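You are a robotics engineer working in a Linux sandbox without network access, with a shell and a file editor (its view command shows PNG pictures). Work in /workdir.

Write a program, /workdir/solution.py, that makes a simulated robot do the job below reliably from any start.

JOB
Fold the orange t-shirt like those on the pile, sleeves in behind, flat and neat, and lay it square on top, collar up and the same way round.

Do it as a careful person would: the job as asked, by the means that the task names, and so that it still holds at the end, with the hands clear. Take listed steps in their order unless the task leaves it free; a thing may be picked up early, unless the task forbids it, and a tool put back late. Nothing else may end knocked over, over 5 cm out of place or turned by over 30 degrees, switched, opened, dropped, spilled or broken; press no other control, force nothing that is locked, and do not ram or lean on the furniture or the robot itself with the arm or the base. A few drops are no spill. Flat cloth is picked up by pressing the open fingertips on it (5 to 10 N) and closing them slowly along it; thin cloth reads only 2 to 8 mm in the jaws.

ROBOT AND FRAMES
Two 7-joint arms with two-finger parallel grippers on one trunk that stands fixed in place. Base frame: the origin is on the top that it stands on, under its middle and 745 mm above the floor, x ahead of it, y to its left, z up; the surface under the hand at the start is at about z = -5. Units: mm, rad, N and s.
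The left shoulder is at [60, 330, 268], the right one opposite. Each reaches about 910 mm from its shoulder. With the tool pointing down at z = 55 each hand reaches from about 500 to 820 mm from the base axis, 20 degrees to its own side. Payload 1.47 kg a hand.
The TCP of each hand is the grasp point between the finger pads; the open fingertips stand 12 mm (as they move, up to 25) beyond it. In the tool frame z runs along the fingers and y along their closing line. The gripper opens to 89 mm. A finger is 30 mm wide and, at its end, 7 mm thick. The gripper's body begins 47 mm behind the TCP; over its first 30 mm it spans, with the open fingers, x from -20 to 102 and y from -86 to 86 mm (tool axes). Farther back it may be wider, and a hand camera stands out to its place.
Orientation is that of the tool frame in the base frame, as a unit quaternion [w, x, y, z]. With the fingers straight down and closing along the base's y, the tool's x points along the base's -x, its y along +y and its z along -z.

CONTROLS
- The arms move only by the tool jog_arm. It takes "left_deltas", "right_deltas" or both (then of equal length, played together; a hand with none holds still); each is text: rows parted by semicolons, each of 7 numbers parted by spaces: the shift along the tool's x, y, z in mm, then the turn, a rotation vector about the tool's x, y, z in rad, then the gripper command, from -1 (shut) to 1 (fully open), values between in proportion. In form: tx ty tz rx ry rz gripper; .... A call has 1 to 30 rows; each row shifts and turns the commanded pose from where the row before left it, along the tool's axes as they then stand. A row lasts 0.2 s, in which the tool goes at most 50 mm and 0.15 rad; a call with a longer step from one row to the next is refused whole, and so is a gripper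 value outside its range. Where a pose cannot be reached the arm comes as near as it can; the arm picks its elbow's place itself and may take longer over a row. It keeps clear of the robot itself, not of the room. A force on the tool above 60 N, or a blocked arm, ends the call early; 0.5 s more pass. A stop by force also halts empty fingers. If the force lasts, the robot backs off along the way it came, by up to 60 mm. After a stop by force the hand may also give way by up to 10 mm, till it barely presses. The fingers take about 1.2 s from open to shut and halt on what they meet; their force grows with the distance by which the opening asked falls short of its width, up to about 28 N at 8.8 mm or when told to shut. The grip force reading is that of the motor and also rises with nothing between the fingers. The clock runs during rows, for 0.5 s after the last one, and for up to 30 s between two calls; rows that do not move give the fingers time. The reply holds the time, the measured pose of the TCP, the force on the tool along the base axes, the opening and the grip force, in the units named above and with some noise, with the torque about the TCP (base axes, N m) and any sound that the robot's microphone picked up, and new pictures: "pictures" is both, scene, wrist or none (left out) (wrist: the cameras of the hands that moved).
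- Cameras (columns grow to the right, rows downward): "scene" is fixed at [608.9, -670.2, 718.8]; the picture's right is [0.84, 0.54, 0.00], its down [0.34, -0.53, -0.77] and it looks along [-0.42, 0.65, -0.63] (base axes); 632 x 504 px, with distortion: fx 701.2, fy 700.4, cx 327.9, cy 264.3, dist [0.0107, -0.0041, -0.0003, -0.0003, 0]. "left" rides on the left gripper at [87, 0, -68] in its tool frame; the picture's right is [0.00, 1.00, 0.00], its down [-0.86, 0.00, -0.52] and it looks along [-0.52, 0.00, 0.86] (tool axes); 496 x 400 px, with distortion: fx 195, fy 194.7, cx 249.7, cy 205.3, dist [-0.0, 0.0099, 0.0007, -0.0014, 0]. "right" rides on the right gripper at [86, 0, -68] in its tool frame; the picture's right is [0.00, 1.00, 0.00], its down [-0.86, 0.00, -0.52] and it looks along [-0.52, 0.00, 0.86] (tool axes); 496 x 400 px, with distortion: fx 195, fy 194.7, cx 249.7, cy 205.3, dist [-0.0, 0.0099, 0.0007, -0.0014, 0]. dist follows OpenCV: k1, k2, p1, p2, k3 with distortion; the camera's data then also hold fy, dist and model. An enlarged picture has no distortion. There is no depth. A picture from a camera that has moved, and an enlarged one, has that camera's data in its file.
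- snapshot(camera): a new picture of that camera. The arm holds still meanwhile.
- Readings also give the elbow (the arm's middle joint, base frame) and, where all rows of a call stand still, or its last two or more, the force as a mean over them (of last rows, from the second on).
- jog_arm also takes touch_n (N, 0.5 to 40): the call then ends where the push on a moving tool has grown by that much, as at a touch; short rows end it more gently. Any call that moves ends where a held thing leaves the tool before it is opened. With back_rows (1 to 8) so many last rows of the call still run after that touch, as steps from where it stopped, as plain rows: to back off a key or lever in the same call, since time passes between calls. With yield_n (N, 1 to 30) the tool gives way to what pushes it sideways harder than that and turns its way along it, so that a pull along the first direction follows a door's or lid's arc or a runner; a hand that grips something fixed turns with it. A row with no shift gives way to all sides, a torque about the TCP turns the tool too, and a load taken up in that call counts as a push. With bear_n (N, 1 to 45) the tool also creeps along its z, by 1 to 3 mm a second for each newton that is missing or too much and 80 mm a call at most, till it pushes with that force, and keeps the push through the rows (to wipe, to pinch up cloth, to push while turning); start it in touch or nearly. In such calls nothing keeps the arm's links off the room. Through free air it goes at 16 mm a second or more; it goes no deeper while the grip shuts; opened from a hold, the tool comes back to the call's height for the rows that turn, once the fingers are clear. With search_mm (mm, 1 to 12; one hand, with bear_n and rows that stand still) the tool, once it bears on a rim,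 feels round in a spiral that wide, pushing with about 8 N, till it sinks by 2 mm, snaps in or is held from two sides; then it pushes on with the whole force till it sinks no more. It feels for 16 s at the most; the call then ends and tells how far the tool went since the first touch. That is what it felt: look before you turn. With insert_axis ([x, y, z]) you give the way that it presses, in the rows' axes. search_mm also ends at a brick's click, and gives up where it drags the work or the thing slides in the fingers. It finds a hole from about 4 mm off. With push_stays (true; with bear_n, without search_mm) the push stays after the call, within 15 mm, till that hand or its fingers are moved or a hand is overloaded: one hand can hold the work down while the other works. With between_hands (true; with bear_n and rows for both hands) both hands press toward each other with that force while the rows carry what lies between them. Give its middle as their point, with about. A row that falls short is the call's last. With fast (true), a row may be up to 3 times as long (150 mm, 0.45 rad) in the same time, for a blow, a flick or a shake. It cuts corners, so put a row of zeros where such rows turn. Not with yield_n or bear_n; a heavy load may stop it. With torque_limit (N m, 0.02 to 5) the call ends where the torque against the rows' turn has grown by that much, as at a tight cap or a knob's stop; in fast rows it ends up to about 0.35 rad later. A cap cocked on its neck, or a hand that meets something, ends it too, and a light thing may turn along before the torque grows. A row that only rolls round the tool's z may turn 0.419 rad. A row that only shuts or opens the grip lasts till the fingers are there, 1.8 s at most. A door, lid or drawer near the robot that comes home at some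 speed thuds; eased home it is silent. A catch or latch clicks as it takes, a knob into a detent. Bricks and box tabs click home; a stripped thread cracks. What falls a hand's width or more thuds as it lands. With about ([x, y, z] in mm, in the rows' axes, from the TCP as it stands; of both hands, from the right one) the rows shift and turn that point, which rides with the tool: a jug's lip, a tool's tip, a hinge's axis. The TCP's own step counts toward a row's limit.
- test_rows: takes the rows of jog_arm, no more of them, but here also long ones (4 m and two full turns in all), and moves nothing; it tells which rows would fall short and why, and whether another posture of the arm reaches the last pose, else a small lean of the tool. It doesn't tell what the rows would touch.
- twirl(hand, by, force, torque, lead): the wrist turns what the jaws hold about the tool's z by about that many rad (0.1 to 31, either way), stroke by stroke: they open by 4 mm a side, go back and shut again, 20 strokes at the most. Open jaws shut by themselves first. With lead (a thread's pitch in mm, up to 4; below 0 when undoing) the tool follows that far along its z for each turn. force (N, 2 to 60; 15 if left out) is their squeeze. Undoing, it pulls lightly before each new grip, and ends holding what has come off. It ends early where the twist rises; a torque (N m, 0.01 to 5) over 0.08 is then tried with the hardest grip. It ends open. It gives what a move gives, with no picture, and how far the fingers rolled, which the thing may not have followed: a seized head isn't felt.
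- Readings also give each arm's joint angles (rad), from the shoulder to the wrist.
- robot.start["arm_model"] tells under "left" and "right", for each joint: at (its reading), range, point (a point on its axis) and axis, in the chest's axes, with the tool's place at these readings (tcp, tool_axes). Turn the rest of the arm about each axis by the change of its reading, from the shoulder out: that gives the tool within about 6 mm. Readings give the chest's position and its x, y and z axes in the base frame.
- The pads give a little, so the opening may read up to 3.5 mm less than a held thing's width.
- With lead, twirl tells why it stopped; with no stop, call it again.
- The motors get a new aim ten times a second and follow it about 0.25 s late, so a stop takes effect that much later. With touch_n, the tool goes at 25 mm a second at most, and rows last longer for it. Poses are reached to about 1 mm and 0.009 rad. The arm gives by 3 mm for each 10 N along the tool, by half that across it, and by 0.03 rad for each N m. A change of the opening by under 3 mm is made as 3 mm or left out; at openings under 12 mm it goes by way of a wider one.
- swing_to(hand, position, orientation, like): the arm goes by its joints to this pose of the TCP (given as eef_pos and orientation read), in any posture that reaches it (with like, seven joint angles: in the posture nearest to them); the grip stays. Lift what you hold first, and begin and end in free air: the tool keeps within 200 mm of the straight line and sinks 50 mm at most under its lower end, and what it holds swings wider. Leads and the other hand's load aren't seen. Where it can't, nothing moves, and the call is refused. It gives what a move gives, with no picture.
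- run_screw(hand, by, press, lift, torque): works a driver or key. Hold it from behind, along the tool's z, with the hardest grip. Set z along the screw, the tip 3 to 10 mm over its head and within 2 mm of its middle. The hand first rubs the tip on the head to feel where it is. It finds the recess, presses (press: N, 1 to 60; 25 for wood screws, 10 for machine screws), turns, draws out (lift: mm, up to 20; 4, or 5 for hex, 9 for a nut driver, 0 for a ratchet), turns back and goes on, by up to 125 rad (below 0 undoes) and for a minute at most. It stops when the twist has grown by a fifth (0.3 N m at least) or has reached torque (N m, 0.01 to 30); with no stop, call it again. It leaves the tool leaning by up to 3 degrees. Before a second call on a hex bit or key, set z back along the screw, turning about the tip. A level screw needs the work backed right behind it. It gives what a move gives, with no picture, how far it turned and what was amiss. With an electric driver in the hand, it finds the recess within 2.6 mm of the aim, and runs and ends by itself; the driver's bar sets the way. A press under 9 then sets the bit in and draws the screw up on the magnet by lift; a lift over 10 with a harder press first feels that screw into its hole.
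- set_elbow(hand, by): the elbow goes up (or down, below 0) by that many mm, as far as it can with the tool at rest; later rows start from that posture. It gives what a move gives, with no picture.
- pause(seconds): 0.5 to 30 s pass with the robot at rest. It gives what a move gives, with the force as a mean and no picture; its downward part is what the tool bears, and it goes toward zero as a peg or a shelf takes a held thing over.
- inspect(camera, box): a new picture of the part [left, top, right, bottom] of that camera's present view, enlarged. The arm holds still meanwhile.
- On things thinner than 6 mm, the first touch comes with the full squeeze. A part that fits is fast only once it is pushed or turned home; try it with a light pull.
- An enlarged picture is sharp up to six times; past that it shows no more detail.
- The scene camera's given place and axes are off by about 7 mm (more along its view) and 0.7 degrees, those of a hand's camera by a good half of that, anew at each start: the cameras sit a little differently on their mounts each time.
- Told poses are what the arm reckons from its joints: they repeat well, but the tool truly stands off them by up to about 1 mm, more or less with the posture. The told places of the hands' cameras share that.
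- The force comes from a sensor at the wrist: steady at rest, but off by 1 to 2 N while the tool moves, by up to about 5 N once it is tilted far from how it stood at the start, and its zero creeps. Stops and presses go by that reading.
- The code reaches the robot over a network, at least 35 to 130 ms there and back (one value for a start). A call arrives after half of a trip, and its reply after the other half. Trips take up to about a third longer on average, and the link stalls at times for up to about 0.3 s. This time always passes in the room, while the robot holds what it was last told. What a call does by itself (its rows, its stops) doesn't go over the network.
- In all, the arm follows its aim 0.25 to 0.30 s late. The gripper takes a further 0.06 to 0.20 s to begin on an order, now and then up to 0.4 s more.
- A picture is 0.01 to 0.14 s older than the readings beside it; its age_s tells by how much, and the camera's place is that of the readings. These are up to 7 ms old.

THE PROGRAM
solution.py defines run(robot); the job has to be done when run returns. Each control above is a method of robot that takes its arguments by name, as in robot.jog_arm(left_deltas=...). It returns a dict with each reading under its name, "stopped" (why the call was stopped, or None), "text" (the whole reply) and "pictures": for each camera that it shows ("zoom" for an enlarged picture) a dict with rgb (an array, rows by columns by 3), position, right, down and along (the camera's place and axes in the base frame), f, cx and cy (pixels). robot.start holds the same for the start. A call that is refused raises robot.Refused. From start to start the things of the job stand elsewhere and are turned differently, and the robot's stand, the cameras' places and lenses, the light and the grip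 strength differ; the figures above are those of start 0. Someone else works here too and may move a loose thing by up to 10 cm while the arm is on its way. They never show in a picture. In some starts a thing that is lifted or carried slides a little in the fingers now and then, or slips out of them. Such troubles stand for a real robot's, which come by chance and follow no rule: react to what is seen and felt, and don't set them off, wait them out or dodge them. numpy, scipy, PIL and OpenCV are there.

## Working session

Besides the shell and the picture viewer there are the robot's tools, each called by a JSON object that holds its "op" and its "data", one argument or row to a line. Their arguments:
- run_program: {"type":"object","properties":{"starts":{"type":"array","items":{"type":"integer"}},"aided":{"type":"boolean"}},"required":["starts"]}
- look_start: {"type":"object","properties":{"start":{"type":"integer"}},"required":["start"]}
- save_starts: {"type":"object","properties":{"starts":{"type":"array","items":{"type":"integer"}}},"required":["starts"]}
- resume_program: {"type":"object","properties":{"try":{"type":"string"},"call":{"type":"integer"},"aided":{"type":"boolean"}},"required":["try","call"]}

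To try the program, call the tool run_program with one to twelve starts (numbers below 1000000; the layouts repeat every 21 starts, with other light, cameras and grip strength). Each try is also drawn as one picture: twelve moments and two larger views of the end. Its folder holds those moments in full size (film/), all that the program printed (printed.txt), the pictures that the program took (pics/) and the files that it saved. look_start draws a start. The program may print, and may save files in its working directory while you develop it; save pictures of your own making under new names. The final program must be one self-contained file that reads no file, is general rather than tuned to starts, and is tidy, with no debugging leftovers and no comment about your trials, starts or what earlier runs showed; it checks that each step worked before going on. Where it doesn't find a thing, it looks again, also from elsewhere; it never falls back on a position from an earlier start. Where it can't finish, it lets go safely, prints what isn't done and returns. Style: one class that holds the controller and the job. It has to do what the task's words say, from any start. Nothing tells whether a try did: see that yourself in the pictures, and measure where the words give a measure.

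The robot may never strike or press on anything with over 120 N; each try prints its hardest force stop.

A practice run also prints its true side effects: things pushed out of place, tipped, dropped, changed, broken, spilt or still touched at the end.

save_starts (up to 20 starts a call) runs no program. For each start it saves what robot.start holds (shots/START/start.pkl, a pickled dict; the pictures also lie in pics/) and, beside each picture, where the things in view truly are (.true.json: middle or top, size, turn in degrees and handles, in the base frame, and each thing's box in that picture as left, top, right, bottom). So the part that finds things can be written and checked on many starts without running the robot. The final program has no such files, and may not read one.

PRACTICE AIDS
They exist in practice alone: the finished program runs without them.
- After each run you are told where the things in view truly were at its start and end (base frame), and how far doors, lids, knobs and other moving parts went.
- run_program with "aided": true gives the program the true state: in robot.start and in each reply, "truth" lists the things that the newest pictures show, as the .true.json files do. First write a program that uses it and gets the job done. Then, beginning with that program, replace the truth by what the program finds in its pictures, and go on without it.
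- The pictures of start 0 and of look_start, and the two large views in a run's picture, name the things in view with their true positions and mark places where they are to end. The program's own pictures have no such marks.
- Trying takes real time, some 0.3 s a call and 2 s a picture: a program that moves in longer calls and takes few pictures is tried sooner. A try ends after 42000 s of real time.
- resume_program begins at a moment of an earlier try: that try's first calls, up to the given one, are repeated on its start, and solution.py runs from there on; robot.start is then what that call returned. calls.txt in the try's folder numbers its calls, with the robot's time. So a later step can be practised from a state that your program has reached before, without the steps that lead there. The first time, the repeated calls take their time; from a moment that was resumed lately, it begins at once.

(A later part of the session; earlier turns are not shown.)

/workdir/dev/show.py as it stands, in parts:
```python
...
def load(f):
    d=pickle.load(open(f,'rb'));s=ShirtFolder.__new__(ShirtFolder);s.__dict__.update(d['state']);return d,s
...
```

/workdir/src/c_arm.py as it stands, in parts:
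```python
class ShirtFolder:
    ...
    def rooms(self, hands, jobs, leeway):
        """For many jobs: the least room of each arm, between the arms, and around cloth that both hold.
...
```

```bash
cd /workdir && cat src/a_head.py src/b_cloth.py
```

```text
"""Fold the orange t-shirt and lay it on the pile of folded shirts.

The shirt is shaken out and laid face down, its sides and sleeves are folded
in, the collar half is folded over the hem half, and both hands lift the folded
shirt onto the pile. A pile that is in the way or out of reach is slid along
first, and back at the end. The hand cameras check every step.

Lengths are in mm and angles in rad. A frame is (x, y, heading) on the table.
A waypoint is (x, y, height over the table, yaw, tilt x, tilt y) of the shut
fingertips, the opening, and the third joint's angle for an arm that swings
there. A track is an array of waypoints, with time along its first axis, and
a job is one or two tracks side by side. Hand 0 is the left one.
"""
import copy
import itertools
from functools import partial

import cv2
import numpy as np
from scipy.optimize import least_squares
from scipy.sparse.csgraph import dijkstra
from scipy.spatial import cKDTree
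from scipy.spatial.transform import Rotation

HANDS = (0, 1)
NAMES = ("left", "right")
SIDES = np.array([1.0, -1.0])
UP = np.array([0.0, 0.0, 1.0])
QUARTER = np.pi / 2
HOVER, LIFT = 100.0, 96.0
ROUNDS = 5

# The least opening that shut fingers read on cloth, and on all the layers of a folded side.
THIN, THICK = 1.4, 2.55

# From the fingertips to the TCP and to the wrist's level, and from the tool's axis to the wrist.
TIP, TOOL, WRIST = 25.0, 272.0, 76.0

# The hand camera's place (from the fingertips) and axes, in the tool's axes.
CAMERA = np.array([87.0, 0.0, -93.0])
CAMERA_AXES = np.array([[0, 1, 0], [-0.857, 0, -0.515], [-0.515, 0, 0.857]])

# Balls around the hand: centre from the fingertips, radius, and the share of the opening that it moves by.
HAND_BALLS = np.array([
    [0, 2, -20, 17, 0.5], [0, -2, -20, 17, -0.5], [0, 31, -82, 19, 0.45], [0, -31, -82, 19, -0.45],
    [0, 22, -125, 34, 0], [0, -22, -125, 34, 0], [93, 0, -105, 21, 0], [52, 0, -130, 14, 0], [-36, 0, -110, 25, 0],
    [0, 0, -185, 45, 0], [0, 0, -235, 44, 0], [0, 0, -285, 44, 0]])

# Balls around the arm: a joint, the joint along whose axis it lies off that, how far, how far inward, and the radius.
ARM_BALLS = np.array([
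    [5, 4, 0, 15, 45], [5, 4, 0, -45, 54], [5, 4, -82, -42, 58], [5, 4, -160, 0, 50], [5, 4, -235, -12, 72],
    [3, 4, 70, -82, 54], [3, 4, 0, -80, 56], [3, 4, 0, 22, 66], [1, 2, 250, 22, 66], [1, 2, 160, 20, 62],
    [1, 2, 90, 80, 68], [1, 2, 0, 80, 62]])
RADII = np.r_[HAND_BALLS[:, 3], ARM_BALLS[:, 4]]

# The trunk's foot, bracket and mast, as rods: two ends and a radius.
TRUNK = (((0, 0, 0), (0, 0, 40), 54), ((-80, 0, 90), (30, 0, 90), 32), ((15, 0, 0), (-130, 0, 800), 18))

# Half the size of the table top, which stands in a corner of the room.
TABLE_HALF = np.array([678.0, 378.0])

# Half of the flat shirt's outline, from the middle of its hem: toward the collar, and to the side.
HALF_SHIRT = np.array([[0, 159], [260, 162], [256, 202], [341, 247], [399, 130], [424, 60], [438, 52],
                       [424, 22]], float)
SHIRT = np.vstack([HALF_SHIRT, HALF_SHIRT[::-1] * [1, -1]])
HEM, SLEEVE, LENGTH = HALF_SHIRT[0], HALF_SHIRT[3], HALF_SHIRT[6, 0]
CORNERS = np.array([HEM, HEM * (1, -1)])

# Where the fingers go as they lay the collar down on the hem.
PAST_HEM = np.array([[-45, -90], [-45, 0], [-45, 90]])

# How far the shirt is drawn out after hanging by its sleeves, and after hanging by any two tips.
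SHORT_DRAW, LONG_DRAW = 310, 440

# A hand's steps at an edge of the folded shirt: how far inward, how high and how wide open.
# To scoop the edge up, one finger slips under it as the other comes down on it.
# To lay it down, the upper finger brushes it flat, rising so as not to drag the shirt along.
SCOOP = ((21, HOVER, 64), (21, 10.7, 64), (29, 9.7, 42), (38, 6.5, 20), (38, 6.5, 0), (38, 35, 0))
LAY = ((38, 29, 0), (31, 13, 0), (31, 13, 32), (20, 22, 32), (-8, 31, 32), (-8, 75, 32))

# How freely the tools may lean as they lay it on the pile, and what that costs in a plan: leaning twists it.
LEEWAYS = ((1, 0), (2, 20), (3, 50))


# -------------------------------------------------------------------- geometry

def norm(v):
    return np.sqrt(dot(v, v))


def unit(v):
    return v / np.maximum(norm(v), 1e-9)[..., None]


def dot(a, b):
    return np.einsum("...i,...i", a, b)


def heading(v):
    return np.arctan2(v[..., 1], v[..., 0])


def toward(angle):
    return np.stack([np.cos(angle), np.sin(angle)], -1)


def wrap(angle, about=0.0, period=2 * np.pi):
    return (angle - about + period / 2) % period - period / 2 + about


def turned(vectors, angle):
    vectors = np.asarray(vectors, float)
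    return vectors[..., :1] * toward(angle) + vectors[..., 1:2] * toward(angle + QUARTER)


def to_base(frame, points):
    """Points given in a frame, in the base's axes."""
    return frame[..., :2] + turned(points, frame[..., 2])


def to_frame(frame, points):
    """Points given in the base's axes, in a frame."""
    return turned(points - frame[..., :2], -frame[..., 2])


def at_height(places, z):
    return np.concatenate([places, np.full(places.shape[:-1] + (1,), z)], -1)


def mesh(*axes):
    return np.stack(np.meshgrid(*axes, indexing="ij"), -1)


def box(half):
    """The corners of a box about the origin."""
    return np.array([[1, 1], [-1, 1], [-1, -1], [1, -1]]) * np.asarray(half, float)


def outside_box(points, half):
    """How far points lie outside a box about the origin; below zero inside it."""
    over = np.abs(points) - half
    return norm(np.maximum(over, 0)) + np.minimum(over.max(-1), 0)


def to_rod(points, first, second):
    """How far points lie from the line between two ends."""
    points, rod = points - first, np.subtract(second, first)
    return norm(points - np.clip(dot(points, rod) / dot(rod, rod), 0, 1)[..., None] * rod)


def along_outline(corners, spacing):
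    """Evenly spaced points on a closed outline."""
    loop = np.vstack([corners, corners[:1]]).astype(float)
    run_up = np.r_[0, np.cumsum(norm(np.diff(loop, axis=0)))]
    at = np.arange(0, run_up[-1], spacing)
    return np.stack([np.interp(at, run_up, column) for column in loop.T], -1)


def area(outline):
    return cv2.contourArea(outline.astype(np.float32))


def depth_in(outline, points):
    """How far points lie inside an outline; below zero outside it."""
    outline = outline.astype(np.float32)
    return np.array([cv2.pointPolygonTest(outline, point, True) for point in points.tolist()])


def centroid(outline):
    moments = cv2.moments(outline.astype(np.float32))
    return np.array([moments["m10"], moments["m01"]]) / moments["m00"]


# -------------------------------------------------------------------- tracks

def way(place, height, yaw, tilt=(0, 0), opening=0.0, elbow=0.0):
    return np.array([place[0], place[1], height, yaw, tilt[0], tilt[1], opening, elbow], float)


def raised(waypoints, height):
    """The waypoints, lifted to at least a height."""
    return np.maximum(waypoints, np.where(np.arange(8) == 2, height, -np.inf))


def opened(waypoints, opening):
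    return np.where(np.arange(8) == 6, opening, waypoints)


def placed(frame, track):
    """A track given in a frame, in the base's axes."""
    track = np.array(track)
    track[..., :2], track[..., 4:6] = to_base(frame, track[..., :2]), turned(track[..., 4:6], frame[2])
    track[..., 3] += frame[2]
    return track


def subdivide(track, parts):
    """The track with its legs cut into so many equal parts."""
    parts = np.broadcast_to(parts, len(track) - 1)
    return np.concatenate([*(np.linspace(*leg, endpoint=False) for leg in zip(track, track[1:], parts)), track[-1:]])


def rotations(vectors):
    return Rotation.from_rotvec(vectors.reshape(-1, 3)).as_matrix().reshape(*vectors.shape, 3)


def tool_axes(track):
    """The tool's axes, as columns, at each waypoint: straight down at its yaw, then tilted."""
    return (rotations(at_height(turned(track[..., 4:6], -QUARTER), 0.0))
            @ rotations(at_height(np.pi * toward(track[..., 3] / 2), 0.0)))


def room_between(first, second):
    """The room between two arms, given as the centres of their balls."""
    squares = dot(first, first)[..., None] + dot(second, second)[..., None, :] - 2 * first @ second.swapaxes(-1, -2)
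    return (np.sqrt(np.abs(squares)) - (RADII[:, None] + RADII)).min((-1, -2))


def cramp(room):
    """What it costs in a plan to have only so much room."""
    return np.maximum(25 - room, 0) ** 2 / 25 + 3 * np.maximum(-room, 0)


# -------------------------------------------------------------------- pictures

def camera_of(picture, mount=np.zeros(6)):
    """A picture's camera, as its place and its axes in rows, corrected for how it sits on its mount."""
    axes = np.array([picture["right"], picture["down"], picture["along"]])
    return picture["position"] + mount[3:] @ axes, Rotation.from_rotvec(mount[:3] / 500).as_matrix() @ axes


def pixels_of(picture, rays):
    """The pixels at which rays, given in the camera's axes, show."""
    x, y = (rays[..., axis] / np.maximum(rays[..., 2], 1) for axis in (0, 1))
    k1, k2, p1, p2, k3 = picture.get("dist", np.zeros(5))
    r = np.minimum(x * x + y * y, 4)
    gain = 1 + r * (k1 + r * (k2 + r * k3))
    column = picture["f"] * (x * gain + 2 * p1 * x * y + p2 * (r + 2 * x * x)) + picture["cx"]
    row = picture.get("fy", picture["f"]) * (y * gain + p1 * (r + 2 * y * y) + 2 * p2 * x * y) + picture["cy"]
    return np.clip(np.stack([column, row], -1), -1e4, 1e4)


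def rays_of(picture, pixels):
    """The rays, in the camera's axes, through pixels of a hand camera's whole picture."""
    lens = np.array([[picture["f"], 0, picture["cx"]], [0, picture["fy"], picture["cy"]], [0, 0, 1]])
    flat = cv2.undistortPoints(np.array(pixels, float)[:, None], lens, np.array(picture["dist"], float))
    return at_height(flat[:, 0], 1.0)


def land(camera, rays, z):
    """Where a camera's rays meet a level plane."""
    position, axes = camera
    rays = rays @ axes
    return position[:2] + rays[:, :2] * (z - position[2]) / np.minimum(rays[:, 2:], -0.05)


def in_view(pixels):
    """How far pixels lie inside that part of a hand camera's picture which the open hand leaves free."""
    across, row = np.abs(pixels[..., 0] - 248), pixels[..., 1]
    return np.min([248 - across, row, 325 - row, np.maximum(238 - row, 72 - across)], axis=0)


def tints(picture, camera, points):
    """How warm and how green, on a log scale, a picture shows points of the base frame; nan where it doesn't."""
    light = np.log(cv2.GaussianBlur(picture["rgb"].astype(np.float32), (0, 0), 0.8) + 6)
    tint = light @ np.array([[1, -0.5], [0, 1], [-1, -0.5]], np.float32)
    pixels = pixels_of(picture, (points - camera[0]) @ camera[1].T).astype(np.float32)
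    seen = cv2.remap(tint, pixels, None, cv2.INTER_LINEAR, borderValue=(np.nan, np.nan))
    if "dist" in picture:
        seen[in_view(pixels) < 0] = np.nan
    return seen


def edges_of(picture):
    """The rays through a picture's edges, and those one pixel farther along them, the bright side on the left."""
    down, right = np.gradient(cv2.GaussianBlur(picture["rgb"][..., 2].astype(np.float32), (0, 0), 1.2))
    strong = cv2.Canny((50 * right).astype(np.int16), (50 * down).astype(np.int16), 100, 150, L2gradient=True) > 0
    pixels = np.argwhere(strong)[:, ::-1]
    along = unit(np.c_[-down[strong], right[strong]])
    free = in_view(pixels) > 3
    return rays_of(picture, pixels[free]), rays_of(picture, (pixels + along)[free])


def outline_of(places, mask):
    """The outline of the largest patch in a map, anticlockwise in steps of 2 mm; None if there is no large one."""
    mask = cv2.morphologyEx(mask.astype(np.uint8), cv2.MORPH_OPEN, np.ones((3, 3), np.uint8))
    mask = cv2.morphologyEx(mask, cv2.MORPH_CLOSE, np.ones((5, 5), np.uint8))
    patches = [places[patch[:, 0, 1], patch[:, 0, 0]]
               for patch in cv2.findContours(mask, cv2.RETR_EXTERNAL, cv2.CHAIN_APPROX_NONE)[0]]
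    largest = max(patches, key=area, default=None)
    if largest is None or area(largest) < 10000:
        return None
    return along_outline(np.mean([np.roll(largest, shift, 0) for shift in range(-2, 3)], 0), 2)


def table_around(points, normals, inner):
    """The heading and the four sides' offsets of the table top, under the inner places, that most edges lie on."""
    found, middles = [], np.arange(-900, 901, 6)
    for angle in np.arange(0, np.pi, 0.01):
        votes, middle = 0, []
        for normal, half in zip((angle, angle + QUARTER), TABLE_HALF):
            facing = np.cos(normals - normal)
            inward = (points @ toward(normal) - half * np.sign(facing))[np.abs(facing) > 0.993]
            counts = np.convolve(np.histogram(inward, len(middles), (-903, 903))[0], [1, 2, 2, 2, 1], "same")
            counts[np.abs(inner @ toward(normal) - middles[:, None]).max(1) > half + 10] = -len(points)
            votes += counts.max()
            middle.append(middles[counts.argmax()])
        found.append((votes, angle, *(TABLE_HALF + middle), *(TABLE_HALF - middle)))
    return np.array(max(found)[1:])


def fit_box(outline, about):
    """The frame and half size of the box that an outline's sides lie on, its heading near a given one."""
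    tangents = np.roll(outline, -8, 0) - np.roll(outline, 8, 0)
    angle = np.angle(np.sum(np.exp(4j * heading(tangents)))) / 4
    for spread in (0.25, 0.15):
        off = wrap(heading(tangents) - angle, 0, QUARTER)
        angle += off[np.abs(off) < spread].mean()
    angle = wrap(angle, about, QUARTER)
    low, high = np.percentile(turned(outline, -angle), [5, 95], axis=0)
    return np.r_[turned((low + high) / 2, angle), angle], (high - low) / 2


# -------------------------------------------------------------------- the shirt's outline

def corners_of(outline):
    """An outline's outward corners."""
    bend = wrap(heading(np.roll(outline, -15, 0) - outline) - heading(outline - np.roll(outline, 15, 0)))
    sharpest = np.max([np.roll(bend, shift) for shift in range(-15, 16)], 0)
    return outline[(bend == sharpest) & (bend > 0.1)]


def outermost(points, direction):
    return points[np.argmax(points @ np.asarray(direction, float))]


def find_hem(outline):
    """The frame of a hem that lies free, heading into the shirt, and its two corners; None if none shows.

    A hem is a straight edge of the right length, with a side leading squarely away from each end.
    """
    found = []
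    for middle in range(0, len(outline), 3):
        rim = np.take(outline, middle + np.arange(-150, 151), axis=0, mode="wrap")
        frame = np.r_[rim[100:201].mean(0), heading(rim[200] - rim[100]) + QUARTER]
        rim = to_frame(frame, rim)
        sides = unit(rim[[10, 290]] - rim[[50, 250]])
        ends = rim[[50, 250]] - sides * rim[[50, 250], :1] / np.maximum(sides[:, :1], 0.1)
        corners = np.array([outermost(rim, (-1, side)) for side in SIDES])
        faults = np.abs(np.r_[(ends[:, 1] * SIDES - 152) / 22, heading(sides) / 0.52, np.ptp(heading(sides)) / 0.6,
                              np.abs(rim[100:201, 0]).max() / 16, norm(corners - ends) / 39])
        if faults.max() < 1 and area(outline) > 80000:
            found.append((faults.sum(), to_base(frame, corners)))
    if not found:
        return None
    _, corners = min(found, key=lambda option: option[0])
    return np.r_[corners.mean(0), heading(corners[1] - corners[0]) + QUARTER], corners


def find_collar(outline):
    """How far the collar lies beside the shirt's middle line, in the frame of the hem; zero if it doesn't show."""
    collar = along_outline(SHIRT, 3) - (LENGTH, 0)
    collar = collar[norm(collar) < 76]
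    shifts = np.arange(-33, 34, 3)
    frames = mesh(LENGTH - 9 + shifts, shifts, np.linspace(-0.24, 0.24, 7)).reshape(-1, 1, 3)
    misses = np.minimum(cKDTree(outline).query(to_base(frames, collar))[0], 10).mean(1)
    return frames[misses.argmin(), 0, 1] if misses.min() < 5 else 0.0


def fit_points(points, outline, frame):
    """The frame near a given one that lays points on an outline."""
    near, scale = cKDTree(outline), np.array([1, 1, 0.005])
    return least_squares(lambda trial: np.r_[near.query(to_base(trial, points))[0], 0.5 * (trial - frame) / scale],
                         frame, loss="cauchy", f_scale=6, x_scale=scale, max_nfev=60).x


# -------------------------------------------------------------------- the hands' tracks

def pinch(place, yaw, opening, shift=0):
    """Shuts the fingers on the cloth at a place; the hand moves there by some shift as they shut."""
    return [*(way(place - shift, height, yaw, opening=opening) for height in (HOVER, 3)), way(place, 9, yaw)]


def shutting(waypoint, place):
    """Rests at a waypoint, then shuts the fingers slowly on the way to a place; they follow sooner than the arm."""
    track = np.repeat([waypoint], 10, axis=0)
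    track[4:, :2] += np.outer((0.2, 0.4, 0.6, 0.8, 1, 1), place - waypoint[:2])
    track[4:, 6] *= np.linspace(1, 0, 6)
    return opened(track, track[:, 6:7] * (track[:, 6:7] > 14))


def release(waypoint, onward, opening=26):
    """Opens the fingers a little, brushes the cloth out of them and leaves upward."""
    return [waypoint + way(share * np.asarray(onward), rise, 0, opening=opening)
            for share, rise in ((0, 0), (1, 6), (1, 40), (0, HOVER))]


def carry(first, second):
    """Joins two jobs so that the hands keep their distance while they turn from the one to the other."""
    ways = np.linspace(first[-1], second[0], 6)
    spread = first[-1, :, :2] - first[-1, :, :2].mean(0)
    ways[..., :2] = ways[..., :2].mean(1, keepdims=True) + turned(spread, ways[..., 3] - ways[0, :, 3])
    return np.concatenate([first, ways[1:-1], second])


def trail(place, inward, lane):
    """Lifts the shirt by one spot, turns it and trails it out along a lane, so that its far end comes first."""
    yaw = inward + wrap(lane[2] - inward - 1.7) - lane[2]
    lay = [way((along, 0), height, yaw) for along, height in ((140, 530), (40, 420), (260, 130), (400, 55), (450, 14))]
    return np.vstack([*pinch(place, inward, 28), way(place, 200, inward),
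                      placed(lane, lay + release(lay[-1], (20, 0), 32))])[:, None]


def hang_by_ends(ends, draw, site):
    """Lifts the shirt by both ends, the left one first, lowers it at a site's origin and draws it out so far."""
    yaw, half = heading(ends[0] - ends[1]), 0.48 * norm(ends[0] - ends[1])
    lift = [pinch(end, yaw, 28) + [way(end + 0.04 * (ends.mean(0) - end), 250, yaw)] for end in ends]
    steps = ((10, draw + 90), (-20, draw + 40), (draw - 90, 50), (draw, 14))
    lay = [[way((along, across), height, wrap(QUARTER, yaw - site[2])) for along, height in steps]
           for across in (half, -half)]
    lay = [track + release(track[-1], (0, 0), 40) for track in lay]
    return carry(np.stack(lift, 1), placed(site, np.stack(lay, 1)))


def lay_by_hem(site, half=145.0):
    """Shakes the shirt that hangs from its hem, lays it down collar first and draws it on to unroll the collar."""
    lay = [[way((LENGTH + 65, across), 530, QUARTER), way((LENGTH + 50, across), 425, QUARTER),
            way((150, across), 75, QUARTER), way((10, across), 14, QUARTER, (0.5, 0))] for across in (half, -half)]
    return placed(site, np.stack([track + release(track[-1], (-15, 0)) for track in lay], 1))


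def hang_by_hem(hem, corners, site, flip):
    """Peels the shirt off the table by its hem and lays it down at a site, if asked on its other face."""
    spots, yaw = corners + turned([(2, -14), (2, 14)], hem[2]), hem[2] + QUARTER
    lift = [pinch(spot, yaw, 30) + [way(spot + 150 * toward(hem[2]), 465, yaw)] for spot in spots]
    lay = lay_by_hem(site, norm(spots[0] - spots[1]) / 2 - 1)
    lay[..., 3] = yaw + wrap(site[2] - hem[2] + flip * np.pi)
    return carry(np.stack(lift, 1), lay[:, ::-1] if flip else lay)


def fold_over(place, end, yaw, opening, arch):
    """Takes the cloth's edge and carries it over an arch: shares of the way, heights and backward tilts.

    The inner finger stays at the place while the outer one shuts, so that the shirt is not dragged along.
    """
    onward = unit(end - place)
    track = [way(place + share * (end - place), height, yaw, -tilt * onward) for share, height, tilt in arch]
    return np.array(pinch(place, yaw, opening, opening / 2 * onward) + track + release(track[-1], 22 * onward, 24))


def fold_flap(place, across):
    """Takes the cloth at a place and lays it over sideways, in the shirt's frame."""
    end, steps = np.array([place[0], across]), np.arange(1, 7) / 6
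    heights = 8 + 6 * steps + 0.36 * norm(end - place) * np.sin(np.pi * steps)
    return fold_over(place, end, 0, 30, zip((1 - np.cos(np.pi * steps)) / 2, heights, 0.55 * steps))


def fold_side(outline, crease):
    """Folds a side in by its hem corner and its sleeve, in the shirt's frame."""
    side = np.sign(crease)
    corner = outermost(outline, (-1, side)) + (14, -17 * side)
    sleeve = outermost(outline, (0.3, side)) + (-4, -20 * side)
    tracks = [fold_flap(corner, 2 * crease - corner[1] - 3 * side), fold_flap(sleeve, 2 * crease - sleeve[1])]
    return np.stack(tracks, 1)


def tuck(tip, crease):
    """Folds in a tip that sticks out beyond a crease, in the shirt's frame."""
    side, jut = np.sign(crease), abs(tip[1] - crease)
    spot = tip - (0, side * min(20, jut - 3))
    return fold_flap(spot, spot[1] - side * (35 + 1.3 * jut))[:, None]


def fold_down(outline):
    """Folds the collar half over the hem half by the shoulders, in the shirt's frame.

    The hands keep low until the sleeves are rolled under, so that these can't swing out.
    """
    hem, chest = (outline[np.abs(outline[:, 0] - along) < 15, 1] for along in (35, 385))
    sway, tracks = (hem.min() + hem.max() - chest.min() - chest.max()) / 2, []
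    arch = ((0.02, 35, 0), (0.13, 55, 0.1), (0.29, 60, 0.24), (0.48, 70, 0.4),
            (0.69, 120, 0.4), (0.9, 88, 0.4), (1, 22, 0.4))
    for side in (1, -1):
        across = side * ((side * chest).max() - 17)
        spot = np.array([outline[np.abs(outline[:, 1] - across) < 3, 0].max() - 32, across])
        splay = way((0, 0), 0, 0, (0, -0.18 * side))
        tracks.append(fold_over(spot, np.array([-10, across + sway + 3 * side]), QUARTER, 45, arch) + splay)
    return np.stack(tracks, 1)


def edge_of(outline, angle, beside=0.0):
    """The frame, heading outward, of the point where a line from beside the origin leaves an outline."""
    points = turned(outline, -angle)
    return np.r_[turned((points[np.abs(points[:, 1] - beside) < 15, 0].max(), beside), angle), angle]


def sides_of(outline):
    """The edges by which both hands hold the folded shirt in balance."""
    return [edge_of(outline, side * QUARTER, -12 * side) for side in (1, -1)]


def at_edge(edge, floor, steps):
    """A track at an edge of the folded shirt, from steps: how far inward, how high over a floor and how wide open."""
    return placed(edge, [way((-inward, 0), floor + height, QUARTER, (-0.42, 0), opening)
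                         for inward, height, opening in steps])


def drag(edge, packet, goal):
    """Draws the folded shirt over the table by an edge, from its frame to another."""
    return np.vstack([placed(packet, at_edge(edge, 0, SCOOP)), placed(goal, at_edge(edge, 0, LAY))])[:, None]


def set_down(edges, floor):
    """Both hands lower the folded shirt, fold first, and pull it taut, in the frame in which it is to lie."""
    job = np.stack([at_edge(edge, floor, ((44, 90, 0), (44, 56, 0)) + LAY) for edge in edges], 1)
    job[:3, :, 0] -= [[30], [30], [10]]
    return job


def pick_up(edges, floor, height):
    """Both hands take the folded shirt by its sides and lift it, letting it sag to a stiff trough, in its frame."""
    return np.stack([at_edge(edge, floor, SCOOP + ((44, height - floor, 0),)) for edge in edges], 1)


def pats(floor):
    """Pats the folded shirt flat down its middle and along its creases, in its frame."""
    side = np.array([(-90, 55), (-35, 66), (20, 66), (72, 66)])
    spots = [(10, 0), (-40, 0), (-90, 0), *side, *side[::-1] * (1, -1)]
    return np.array([[way(spot, floor + height, 0, opening=25)] for spot in spots for height in (60, 25, 8, 60)])


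def push(half, start, goal):
    """Slides the pile from one frame to another, with both fingertips against the side of its lowest shirt."""
    angle = QUARTER * np.round(heading(-to_frame(start, goal[:2])) / QUARTER)
    steps = ((50, HOVER), (42, 4), (10, 4), (42, 8), (50, HOVER))
    track = [way((gap, 0), height, 0, (-0.38, 0), 60) for gap, height in steps]
    track = placed(np.r_[toward(angle) * half, angle], track)
    return np.vstack([placed(start, track[:2]), placed(goal, track[2:])])[:, None]
```

```bash
cd /workdir && cat src/d_see.py
```

```text
    # ---------------------------------------------------------------- seeing

    def tint(self, shots, places, height):
        """How much warmer and greener than the table the shots, as (hand, picture), show places on average."""
        points = at_height(places, self.table_z + height)
        seen = np.array([tints(picture, camera_of(picture, self.mount[hand]), points) - self.white[hand]
                         for hand, picture in shots])
        return np.nansum(seen, 0) / np.maximum(np.isfinite(seen).sum(0), 1)

    def warmth(self, shots, centre, half, height):
        """A map from above: its cells' places, and how warm in colour the things on the table are there."""
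        places = centre + mesh(*[np.linspace(-half, half, 500)] * 2)
        return places, self.tint(shots, places, height)[..., 0] * (self.on_table(places) > 5)

    def on_table(self, places):
        return np.min(self.edges[:, 2] - places @ self.edges[:, :2].T, axis=-1, initial=1e3)

    def to_pile(self, places):
        if self.pile is None:
            return np.full(places.shape[:-1], np.inf)
        return outside_box(to_frame(self.pile, places), self.pile_half + 8)

    def to_stands(self, places):
        return np.min([norm(places) - 58, *(outside_box(places - at[:2], 45) - 20 for at in self.shoulder)], axis=0)

    def to_things(self, places):
        return np.minimum(self.to_stands(places), self.to_pile(places))

    def survey(self):
        """Turns both hands high over the table to see all of it, and the walls. Returns the shots.

        It does so where the hands stood at first, and each later time from somewhere beside that.
        """
        def post(hand, roll):
            return way(places[hand], 450, self.azimuth(hand, places[hand]) + roll, opening=89)[None]

        places, shots = np.array([self.robot.start[f"{name}_eef_pos"][:2] for name in NAMES], float), []
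        if self.reading is self.robot.start:
            shots += enumerate(self.lens)
        else:
            places += 70 * toward(self.random.uniform(-np.pi, np.pi))
            self.approach({hand: post(hand, -2.5 * SIDES[hand]) for hand in HANDS})
        senses = [np.copysign(1, state[3] - self.azimuth(hand, state)) for hand, state in enumerate(self.state)]
        for roll in np.linspace(2.5, -2.5, 5):
            self.move({hand: post(hand, roll * senses[hand])[[0, 0]] for hand in HANDS}, pictures="wrist")
            shots += [(hand, self.reading["pictures"][NAMES[hand]]) for hand in HANDS]
        return shots

    def find_pile(self, shots):
        """Finds the pile's rough place. Returns its outline."""
        places, warmth = self.warmth(shots, np.array([200, 0]), 900, self.pile_height)
        outline = outline_of(places, warmth < -0.33)
        if outline is None:
            raise RuntimeError("no pile of folded shirts is in sight")
        self.pile, self.pile_half = fit_box(outline, 0)
        return outline

    def read_room(self, shots):
        """Finds the cameras' colour casts, the pile's rough place, the table's edges and the green walls beyond."""
        ahead = at_height(mesh(np.arange(150, 450, 10.0), np.arange(-300, 300, 10.0)), self.table_z)
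        for hand in HANDS:
            seen = [tints(picture, camera_of(picture), ahead) for taker, picture in shots if taker == hand]
            self.white[hand] = np.nanmedian(seen, axis=(0, 1, 2))
        pile = self.find_pile(shots)
        self.find_table(shots, np.vstack([pile + 15 * unit(pile - self.pile[:2])]
                                         + [shoulder[:2] + box((30, 30)) for shoulder in self.shoulder]))
        green = np.zeros(4)
        for side, edge in enumerate(self.edges):
            span = np.linspace(-self.edges[side - 1, 2], self.edges[side - 3, 2], 40)
            beyond = turned(mesh(edge[2] + np.arange(20, 140, 10), span), heading(edge))
            seen = self.tint(shots, beyond, 0) @ (-0.5, 1)
            green[side] = seen.sum() / (np.count_nonzero(seen) + 20)
        self.walls = self.edges[green > np.maximum(np.roll(green, 2), -0.05)] + (0, 0, 15)

    def find_table(self, shots, inner):
        """Fits the table's edges, and with them how each camera sits on its mount, to the edges in the shots."""
        edges = [edges_of(picture) for _, picture in shots]

        def landed(mounts, which=0):
            return np.vstack([land(camera_of(picture, mounts[hand]), rays[which], self.table_z)
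                              for (hand, picture), rays in zip(shots, edges)])

        def misses(guess):
            points = landed(guess[5:].reshape(2, 6))
            return (dot(points, toward(guess[0] + sides * QUARTER)) - guess[1 + sides]) / far

        told = np.zeros((2, 6))
        normals = heading(landed(told, 1) - landed(told)) - QUARTER
        eyes = np.repeat([picture["position"] for _, picture in shots], [len(rays[0]) for rays in edges], axis=0)
        far = np.maximum(norm(at_height(landed(told), self.table_z) - eyes) / 500, 1) ** 1.5
        guess = np.r_[table_around(landed(told), normals, inner), told.ravel()]
        sides = np.round((normals - guess[0]) / QUARTER).astype(int) % 4
        kept = (np.abs(misses(guess)) < 18) & (np.abs(wrap(normals - guess[0], 0, QUARTER)) < 0.12)
        doubt = np.r_[0.1, [30] * 4, [3] * 12]
        fit = least_squares(lambda trial: np.r_[0.6 * np.arcsinh(misses(trial)[kept] / 2), (trial - guess) / doubt],
                            guess, max_nfev=12).x
        self.edges = np.c_[toward(fit[0] + QUARTER * np.arange(4)), fit[1:5]]
        self.mount = fit[5:].reshape(2, 6)

    def viewpoint(self, places):
        """The hand and the waypoint from which its camera sees some places best from above."""
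        centre = (places.min(0) + places.max(0)) / 2
        shifts = np.arange(-240, 241, 60)
        grid = mesh(shifts, shifts, (330, 400, 470), np.arange(-4, 5) * np.pi / 6, (0, 0.15, 0.3)).reshape(-1, 5)
        ways = opened(np.c_[grid[:, :4], grid[:, 4:] * toward(grid[:, 3]), np.zeros((len(grid), 2))], 89)
        axes = tool_axes(ways)
        ways[:, :2] += centre - (axes @ CAMERA)[:, :2]
        rays = (at_height(places, 0.0) - (ways[:, :3] + axes @ CAMERA)[:, None]) @ axes @ CAMERA_AXES.T
        sight = np.minimum(in_view(pixels_of(self.lens[0], rays)).min(1), 10) - 0.06 * norm(grid[:, :2])
        ways, sight = ways[np.argsort(-sight)[:900]], -np.sort(-sight)[:900]
        found = []
        for hand in HANDS:
            merit = (sight - cramp(self.sweep(hand, ways[None])[1][0] - 15) - 400 * norm(self.lean(hand, ways) - ways)
                     - 1.5 * np.abs(ways[:, 3] - self.state[hand][3]) + 0.01 * ways[:, 2]
                     - 0.01 * norm(ways[:, :2] - self.shoulder[hand, :2]))
            found.append((merit.max(), hand, ways[merit.argmax()]))
        return max(found)[1:]

    def look(self, places, height=4.0, margin=50.0):
        """Takes an enlarged picture of some places from above and returns it as a map of warmth."""
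        centre = (places.min(0) + places.max(0)) / 2
        places = places[np.argmax(places @ toward(np.arange(16) * np.pi / 8).T, axis=0)]
        hand, waypoint = self.viewpoint(places)
        self.approach({hand: waypoint[None]})
        position, axes = self.read_pose(hand)
        around = at_height(places + margin * unit(places - centre), self.table_z)
        pixels = pixels_of(self.lens[hand], ((around - position) @ axes - CAMERA - TIP * UP) @ CAMERA_AXES.T)
        part = np.clip([pixels.min(0), pixels.max(0)], 0, (495, 325)).astype(int).ravel().tolist()
        picture = self.robot.inspect(camera=NAMES[hand], box=part)["pictures"]["zoom"]
        return self.warmth([(hand, picture)], centre, np.abs(around[:, :2] - centre).max() + 30, height)
```

```bash
cd /workdir && ls dev && cat dev/dr.sh && python3 -c "
import pickle
p=pickle.load(open('runs/piles.pkl','rb'))
print(type(p), len(p))
k=list(p)[:2] if isinstance(p,dict) else p[:1]
print(str(k)[:800])
r=pickle.load(open('runs/rooms.pkl','rb'))
print(type(r), len(r))
print(str(list(r)[:2])[:800])
"; cat src/c_arm.py
```

```text
__pycache__
balls.py
base.py
berth.py
build.sh
cache.bin
cache.py
coll.py
core.py
dr.sh
dry.py
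ed.py
endtop.py
exp.py
exp024.py
exp040.py
exp052.py
exp054.py
exp055.py
exp060.py
exp066.py
exp076.py
exp_resume.py
fd.py
fin.py
final.sh
fitballs.py
land.py
last.py
lib.py
m.png
m2.png
meas.py
mock.py
mont.py
neck.py
neck2.py
nullfit.py
own.py
pics.py
pile.py
pileseq.py
pk.py
pl.sh
plan.py
probe.py
pv.py
res.py
rows.py
seq.py
seq2.py
show.py
slv.py
strip.py
surv.py
twist.py
two.py
two2.py
two3.py
view.py
walls.py
why.py
zs.py
cd /workdir; dev/build.sh; python3 dev/dry.py $@ 2>&1 | grep -v "^Done" | uniq | cut -c1-220 | tail -60; cd /tmp/mock; for i in ${@:-$(seq 0 19)}; do grep -H "WHY.*=" start$i/log.txt | sed 's/.log.txt.*WHY//' | head -4; done
<class 'dict'> 19
[0, 1]
<class 'dict'> 20
[0, 1]
class ShirtFolder:
    """The controller of both arms and the steps of the job. A step that fails raises RuntimeError."""

    def __init__(self, robot):
        self.robot = robot
        self.reading = robot.start
        self.random = np.random.default_rng(0)
        models = [robot.start["arm_model"][name] for name in NAMES]
        self.model_angles = np.array([model["at"] for model in models])
        self.model_range = np.array([model["range"] for model in models])
        self.model_pivots = unit(np.array([model["axis"] for model in models]))
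        self.model_tool = np.array([model["tool_axes"] for model in models]).swapaxes(1, 2)
        self.model_places = np.array([[*model["point"], model["tcp"]] for model in models], float)
        self.model_places += robot.start["chest position"]
        self.model_places[:, 7] += TIP * self.model_tool[..., 2]
        self.shoulder = self.model_places[:, 1]
        self.lens = [robot.start["pictures"][name] for name in NAMES]
        self.mount, self.white = np.zeros((2, 6)), np.zeros((2, 2))
        self.table_z, self.pile_height = -5.0, 40.0
        self.edges = self.walls = np.zeros((0, 3))
        self.pile = self.pile_half = self.pile_shape = None
        self.way_back = []
        self.shirt = self.frame = self.face_up = None
        self.under_way, self.jams = {}, []
        self.state = [self.read_state(hand) for hand in HANDS]

    # ---------------------------------------------------------------- the arms' geometry, for arrays of hands too

    def azimuth(self, hand, place):
        return heading(place[..., :2] - self.shoulder[hand, :2])

    def tips(self, track):
        return track[..., :3] + self.table_z * UP

    def chain(self, hand, joints):
        """At some joint angles: the places of the joints and fingertips, the joints' axes and the tool's axes."""
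        turns = rotations((joints - self.model_angles[hand])[..., None] * self.model_pivots[hand])
        for joint in range(1, 7):
            turns[..., joint, :, :] = turns[..., joint - 1, :, :] @ turns[..., joint, :, :]
        links = dot(turns, np.diff(self.model_places[hand], axis=-2)[..., None, :])
        places = self.shoulder[hand][..., None, :] + np.cumsum(np.insert(links, 0, 0, axis=-2), axis=-2)
        return places, dot(turns, self.model_pivots[hand][..., None, :]), turns[..., 6, :, :] @ self.model_tool[hand]

    def follow(self, hand, joints, tips, axes, free=np.ones((7, 1))):
        """The joint angles one step on toward a pose, by the least motion of the free joints, as the robot picks it."""
        places, pivots, tool = self.chain(hand, joints)
        miss = np.concatenate([(tips - places[..., 7, :]) / 300, np.cross(tool, axes, axis=-2).sum(-1) / 2], -1)
        effects = np.concatenate([np.cross(pivots, places[..., 7:, :] - places[..., :7, :]) / 300, pivots], -1) * free
        damped = effects.swapaxes(-1, -2) @ effects + 1e-3 * np.eye(6)
        step = (effects @ np.linalg.solve(damped, miss[..., None]))[..., 0]
        return joints + step / np.maximum(norm(step) / 0.7, 1)[..., None]

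    def posture(self, hand, waypoints):
        """The joint angles with which an arm takes up waypoints, its elbow up."""
        joints = np.zeros_like(waypoints[..., :7]) + (0, -0.2, 0, 1.9, 0, 1.3, 0)
        joints[..., 0] = -SIDES[hand] * self.azimuth(hand, waypoints) - waypoints[..., 7]
        joints[..., 2] = waypoints[..., 7]
        joints[..., 6] = SIDES[hand] * (waypoints[..., 3] - self.azimuth(hand, waypoints))
        axes = tool_axes(self.lean(hand, waypoints))
        for _ in range(6):
            joints = self.follow(hand, joints, self.tips(waypoints), axes, np.arange(7)[:, None] != 2)
        return joints

    def lean(self, hand, track):
        """The track with the tool leant toward or away from the shoulder as far as reaching it takes."""
        track, out = track.copy(), toward(self.azimuth(hand, track))
        tips = self.tips(track) - self.shoulder[hand]
        for _ in range(7):
            angle, outward = norm(track[..., 4:6]), dot(track[..., 4:6], out)
            overhang = TOOL * np.sinc(angle / np.pi)[..., None] * track[..., 4:6]
            level = norm(tips[..., :2] - overhang) - WRIST * np.cos(outward)
            rise = tips[..., 2] + TOOL * np.cos(angle) - WRIST * np.sin(outward)
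            nearest, farthest = (np.sqrt(np.maximum(span ** 2 - rise ** 2, 110 ** 2)) for span in (160, 628))
            track[..., 4:6] += np.clip((level - np.clip(level, nearest, farthest)) / TOOL, -0.2, 0.2)[..., None] * out
        return track

    def kept_clear(self, hand, track, slope=0.0):
        """The track, raised as far as the tool's lean beyond some slope lowers one of the fingers."""
        excess = np.maximum(np.abs(tool_axes(self.lean(hand, track))[:, 2, 1]) - slope, 0)
        return raised(track, (track[:, 2] + (track[:, 6] / 2 + 6) * excess)[:, None])

    def body(self, hand, joints, opening):
        """The centres of the balls around an arm, and the room that it has to fixed things."""
        places, pivots, tool = self.chain(hand, joints)
        balls = HAND_BALLS[:, :3] + np.multiply.outer(opening, HAND_BALLS[:, 4:] * (0, 1, 0))
        joint, link, along, inward, _ = ARM_BALLS.T
        off = pivots[..., link, :] * along[:, None] + pivots[..., joint, :] * inward[:, None]
        off *= SIDES[hand][..., None, None]
        centres = np.concatenate([places[..., 7:, :] + balls @ tool.swapaxes(-1, -2), places[..., joint, :] - off], -2)
        own, other = self.shoulder[hand][..., None, :], self.shoulder[1 - hand][..., None, :]
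        heights, order = centres[..., 2] - self.table_z + 12, np.arange(len(RADII))
        gaps = [np.where(order > 1, heights, np.inf),
                np.maximum(self.to_pile(centres[..., :2]), heights - self.pile_height) + 8,
                np.where(order < len(HAND_BALLS), to_rod(centres, own * (1 - UP), own) - 75, np.inf),
                np.where(order < len(HAND_BALLS) + 4, norm(centres - centres[..., -2:-1, :]) - 48, np.inf),
                *(to_rod(centres, *ends) - radius for *ends, radius in ((other * (1 - UP), other, 75), *TRUNK)),
                *(wall[2] - centres[..., :2] @ wall[:2] - 20 for wall in self.walls)]
        return centres, (np.min(gaps, 0) - RADII).min(-1)

    def sweep(self, hand, track):
        """What body gives, for an arm that plays a track.

        Nearing a joint's limit, a lock or a posture in which the arm has jammed counts as a lack of room.
        """
        legs = np.abs(np.diff(track, axis=0))
        sizes = np.maximum(norm(legs[..., :3]) / 50, legs[..., 3] / 0.35)
        joints = [self.posture(hand, track[0])]
        track = self.lean(hand, subdivide(track, [int(size.max()) + 1 for size in sizes]))
        for tips, axes in zip(self.tips(track)[1:], tool_axes(track)[1:]):
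            joints.append(self.follow(hand, joints[-1], tips, axes))
        joints = np.array(joints)
        centres, room = self.body(hand, joints, track[..., 6])
        to_limits = np.minimum(joints - self.model_range[hand, :, 0], self.model_range[hand, :, 1] - joints).min(-1)
        to_lock = np.hypot(np.sin(joints[..., 1]), np.maximum(np.cos(joints[..., 2]), 0))
        to_jams = [np.where(hand == jammed, 100 * norm((joints - at)[..., :6]) - 5, np.inf) for jammed, at in self.jams]
        return centres, np.min([room, 200 * to_limits - 16, 120 * to_lock - 50, 60 * joints[..., 5] + 10, *to_jams], 0)

    def rooms(self, hands, jobs, leeway):
        """For many jobs: the least room of each arm, between the arms, and around cloth that both hold.

        Leaning for the sake of reach and working low at the table's edge count as a lack of room.
        """
        centres, rooms = self.sweep(hands, jobs)
        most_lean = np.where(np.minimum.accumulate(jobs[..., 6]) > 0, 0.17, 0.55) + 0.3 * np.minimum(leeway[..., 0], 1)
        to_reach = 35 - 35 * (norm(self.lean(hands, jobs) - jobs) / most_lean) ** 1.5
        rooms = np.concatenate([rooms, to_reach, self.on_table(jobs[..., :2]) + jobs[..., 2]]).min(0)
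        if hands.shape[1] == 1:
            other = self.shoulder[1 - hands, None]
            return np.c_[rooms, (to_rod(centres, other, other + 550 * UP) - 72 - RADII).min((0, 3))]
        cloth = self.to_stands(np.linspace(jobs[..., 0, :2], jobs[..., 1, :2], 7)).min((0, 1)) + 25
        return np.c_[rooms, room_between(centres[:, :, 0], centres[:, :, 1]).min(0), cloth]

    def assign(self, jobs, leeway=1.0, twist=0.3):
        """Gives each of several like jobs to the hands that have the most room for it.

        Where room is short it tries other elbow postures and, within a leeway, turns and leans of the tools.
        Returns a plan for each job: its cost, its least room and each hand's track.
        """
        count, width, leeway = len(jobs), jobs[0].shape[1], np.reshape(leeway, (-1, 1, 1, 1))
        choices = np.tile(mesh(*[HANDS] * (width + 1)).reshape(-1, width + 1), (count, 1))
        hands, family = (choices[:, :1] + np.arange(width)) % 2, np.arange(len(choices)).reshape(count, -1)
        plain = np.repeat(np.stack(jobs, 1), family.shape[1], 1)
        roll = plain[..., 3] - self.azimuth(hands, plain)
        middle = (roll.min(0) + roll.max(0)) / 2
        turn = np.pi * (np.floor(-middle / np.pi) + choices[:, 1:])
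        plain[..., 3] += turn
        tracks, changes = plain.copy(), np.zeros((len(choices), width, 5))
        cost, room = np.full((2, len(choices)), np.inf)
        tried, trials = family.ravel(), changes.copy()
        for content in [2] * (4 + 8 // count) + [25] * (24 // count ** 2):
            varied = plain[:, tried]
            varied[..., 4:6] *= 1 - np.minimum(0.5 * leeway * np.abs(trials[..., 3:4]), 1)
            varied[..., 3:6] += leeway * trials[..., :3] * (twist, 0.12, 0.12)
            varied[..., 7] = 0.7 * trials[..., 4]
            rooms = self.rooms(hands[tried], varied, leeway)
            costs = cramp(rooms).sum(1) + (trials ** 2 @ (9, 6, 6, 8, 1.2) + 0.2 * np.abs(middle + turn)[tried]).sum(1)
            for trial, which in enumerate(tried):
                if costs[trial] < cost[which]:
                    cost[which], room[which] = costs[trial], rooms[trial].min()
                    tracks[:, which], changes[which] = varied[:, trial], trials[trial]
            leaders = np.take_along_axis(family, np.argsort(cost[family])[:, :2], 1)
            tried = leaders[cost[leaders[:, 0]] > content].ravel()
            if not tried.size:
                break
            tried = np.repeat(tried, max(2, 40 // len(tried)))
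            steps = self.random.normal(0, self.random.uniform(0.2, 1.2, (len(tried), 1, 1)), changes[tried].shape)
            steps *= self.random.random(steps.shape) < 0.35
            trials = np.clip(changes[tried] + steps, -1.8, 1.8)
        return [(cost[best], room[best], dict(zip(hands[best].tolist(), tracks[:, best].swapaxes(0, 1))))
                for best in leaders[:, 0]]

    def stops(self, hand, goal):
        """Waypoints for a hand's swings: where it stands, its goal, places over these, and places where it may wait."""
        state, roll = self.state[hand], np.clip(goal[3] - self.azimuth(hand, goal), -1.6, 1.6)
        eased = way(state, state[2], state[3], elbow=np.clip(state[7], -1, 1))
        spare = np.array([way(self.shoulder[hand, :2] + reach * toward(angle), 625 - 0.3 * reach, angle + roll)
                          for reach, angles in ((215, np.linspace(-1.2, 1.6, 6)), (400, np.linspace(2, -1, 6)))
                          for angle in SIDES[hand] * angles])
        blocked = self.body(hand, self.posture(hand, spare), 0)[1] < 5
        return np.array([state, goal, raised(goal, 260), raised(eased, 200), raised(eased, 420),
                         *spare[np.argsort(blocked, kind="stable")[:9]]])

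    # ---------------------------------------------------------------- moving

    def read(self, hand, name):
        return np.array(self.reading[f"{NAMES[hand]}_{name}"], float)

    def read_pose(self, hand):
        return self.read(hand, "eef_pos"), Rotation.from_quat(np.roll(self.read(hand, "orientation"), -1)).as_matrix()

    def read_state(self, hand):
        """The waypoint at which the hand stands, its yaw unwound as the last joint is."""
        position, axes = self.read_pose(hand)
        tilt = unit(axes[:2, 2]) * np.arccos(np.clip(-axes[2, 2], -1, 1))
        yaw = heading(Rotation.from_rotvec([-tilt[1], tilt[0], 0]).apply(axes[:, 0]))
        tip, opening, joints = position + TIP * axes[:, 2], self.read(hand, "opening"), self.read(hand, "joint angles")
        yaw = wrap(yaw, self.azimuth(hand, tip) + SIDES[hand] * joints[6])
        return way(tip, tip[2] - self.table_z, yaw, tilt, opening if opening > 18 else 0, joints[2])

    def rows(self, tracks, step, turn):
        """Cuts tracks into rows of equal duration: the TCP's place, its axes and the opening at each."""
        parts = 10
        dense = {hand: self.lean(hand, subdivide(np.array([self.state[hand], *track]), parts))
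                 for hand, track in tracks.items()}
        cost = 1e-6
        for path in dense.values():
            turns = Rotation.from_matrix(tool_axes(path))
            cost = np.maximum(cost, norm(np.diff(path[:, :3], axis=0)) / step)
            cost = np.maximum(cost, (turns[:-1].inv() * turns[1:]).magnitude() / turn)
        clock = np.r_[0, np.cumsum(cost)]
        legs = [np.linspace(a, b, int(np.ceil(b - a)) + 1)[1:] for a, b in zip(clock[::parts], clock[parts::parts])]
        rows = {}
        for hand, path in dense.items():
            path = np.stack([np.interp(np.concatenate(legs), clock, column) for column in path.T], -1)
            axes = tool_axes(path)
            openings = np.repeat([waypoint[6] for waypoint in tracks[hand]], [len(leg) for leg in legs])
            rows[hand] = list(zip(self.tips(path) - TIP * axes[:, :, 2], axes, openings))
        return rows

    def deltas(self, hand, rows):
        """Rows as the text that jog_arm takes."""
        position, axes = self.read_pose(hand)
        lines = []
        for next_position, next_axes, opening in rows:
            values = [*(next_position - position) @ axes, *Rotation.from_matrix(axes.T @ next_axes).as_rotvec(),
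                      min(opening / 44.5 - 1, 1)]
            lines.append(" ".join(f"{value:.4f}" for value in values))
            position, axes = next_position, next_axes
        return ";".join(lines)

    def command(self, control, **arguments):
        """Calls a control that moves the robot, and notes where the hands then stand. A missed pinch is no fault."""
        try:
            self.reading = control(**arguments)
        except self.robot.Refused as refusal:
            raise RuntimeError(str(refusal)) from refusal
        self.state = [self.read_state(hand) for hand in HANDS]
        stopped = self.reading["stopped"] or ""
        if "blocked" in stopped or "limit" in stopped:
            self.note_jam(hand for hand in HANDS if f"{NAMES[hand]} hand" in stopped)
        if stopped and not ("bear_n" in arguments and "left the tool" in stopped):
            raise RuntimeError(stopped)

    def note_jam(self, hands):
        self.jams += [(hand, self.read(hand, "joint angles")) for hand in hands]

    def move(self, tracks, step=42.0, turn=0.125, **options):
        """Plays the hands' tracks together from where they stand."""
        rows = self.rows(tracks, step, turn)
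        for first in range(0, len(next(iter(rows.values()))), 30):
            part = {hand: listed[first:first + 30] for hand, listed in rows.items()}
            self.command(self.robot.jog_arm, **options,
                         **{NAMES[hand] + "_deltas": self.deltas(hand, part[hand]) for hand in part})
            short = [hand for hand in part if norm(self.read_pose(hand)[0] - part[hand][-1][0]) > 15]
            if short and "bear_n" not in options:
                self.note_jam(short)
                raise RuntimeError("a move fell short")

    def swing(self, hand, waypoint):
        """Swings an empty hand to a waypoint. Tells whether the robot took the order."""
        axes = tool_axes(self.lean(hand, waypoint))
        position = self.tips(waypoint) - TIP * axes[:, 2]
        try:
            self.command(self.robot.swing_to, hand=NAMES[hand], position=position.tolist(),
                         orientation=np.roll(Rotation.from_matrix(axes).as_quat(), 1).tolist(),
                         like=self.posture(hand, waypoint).tolist())
        except RuntimeError as trouble:
            if not isinstance(trouble.__cause__, self.robot.Refused):
                raise
            return False
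        return True

    def swing_rooms(self, hand, postures):
        """The room along an arm's swing from each of its postures to each, with the other arm in each of its own."""
        swings = np.linspace(postures[hand][:, None], postures[hand][None], 14)
        centres, room = self.body(hand, swings, self.state[hand][6])
        waiting, _ = self.body(1 - hand, postures[1 - hand], self.state[1 - hand][6])
        tips = centres[..., :2, :].mean(-2)
        room = np.min([room, tips[..., 2] - self.table_z - 80, 200 - to_rod(tips, tips[0], tips[-1] + 1)], axis=0)
        return np.minimum(room[..., None], room_between(centres[..., None, :, :], waiting))

    def approach(self, tracks):
        """Brings the empty hands to the starts of their tracks; a hand without one gets out of the way."""
        goals = [tracks[hand][0] if hand in tracks else state for hand, state in enumerate(self.state)]
        for height in (HOVER, 170, 260):
            self.settle([opened(raised(now, height), min(now[6], goal[6])) for now, goal in zip(self.state, goals)])
            if self.swing_in_turn(tracks, goals):
                self.settle([opened(now, goal[6]) for now, goal in zip(self.state, goals)])
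                return
        raise RuntimeError("there is no free way for the arms")

    def swing_in_turn(self, tracks, goals):
        """Swings the hands to their goals by the stops and in the order that are best. Tells whether it found a way."""
        stops = [self.stops(hand, goals[hand]) for hand in HANDS]
        postures = [np.vstack([self.read(hand, "joint angles"), self.posture(hand, stops[hand][1:])]) for hand in HANDS]
        count = len(stops[0])
        start, end, other = np.indices((count,) * 3)
        costs, final, links = np.full((count ** 2 + 1,) * 2, np.inf), [], []
        for hand, (stride, other_stride) in enumerate(((count, 1), (1, count))):
            room, turn = self.swing_rooms(hand, postures), np.abs(postures[hand][:, None] - postures[hand]).max(-1)
            free = room.min(0) > min(room[0, 0, 0, 0] - 5, -10)
            links.append(np.array([start, end]) * stride + other * other_stride)
            cost = 3 + turn[..., None] + cramp(room - 10).mean(0) + cramp(room).max(0)
            costs[tuple(links[hand])] = np.where(free, cost, np.inf)
            if hand in tracks:
                final.append(np.where(turn[1] < 0.03, 1, np.inf))
            else:
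                waiting, _ = self.body(hand, postures[hand], self.state[hand][6])
                between = room_between(self.sweep(1 - hand, tracks[1 - hand])[0][:, None], waiting).min(0)
                final.append(np.where((stops[hand][:, 2] > 400) & (between > 0), 5 * cramp(between / 3), np.inf))
        costs[:-1, -1] = np.add.outer(*final).ravel()
        here = refusals = 0
        while (onward := dijkstra(costs.T, indices=count ** 2, return_predecessors=True)[1][here]) != count ** 2:
            if onward < 0 or refusals > 12:
                return False
            hand = int(onward // count == here // count)
            first, second = divmod(here, count)[hand], divmod(onward, count)[hand]
            if self.swing(hand, stops[hand][second]):
                here = onward
            else:
                costs[tuple(links[hand][:, first, second])] += 15
                costs[here, onward], refusals = np.inf, refusals + 1
        return True

    def settle(self, waypoints):
        """Moves each hand to a waypoint close by, unless it is there."""
        tracks = {hand: [waypoints[hand]] for hand in HANDS if norm(waypoints[hand] - self.state[hand]) > 4}
        if tracks:
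            self.move(tracks)

    def touch(self, place, start, end):
        """The height at which shut fingertips, going down between two heights, touch something."""
        heights = (start + 50, start, max(end, 0))
        jobs = [np.array([[way(place, height, yaw)] for height in heights]) for yaw in (0, QUARTER)]
        tracks = min(self.assign(jobs, 0), key=lambda plan: plan[0])[2]
        (hand, track), = tracks.items()
        self.approach(tracks)
        self.move({hand: track[1:2]})
        try:
            self.move({hand: [way(place, end, track[0, 3])]}, step=3, touch_n=3)
        except RuntimeError:
            height = self.state[hand][2]
            self.move({hand: track[:1]})
            return height
        raise RuntimeError("the fingers felt nothing where a surface should be")
```

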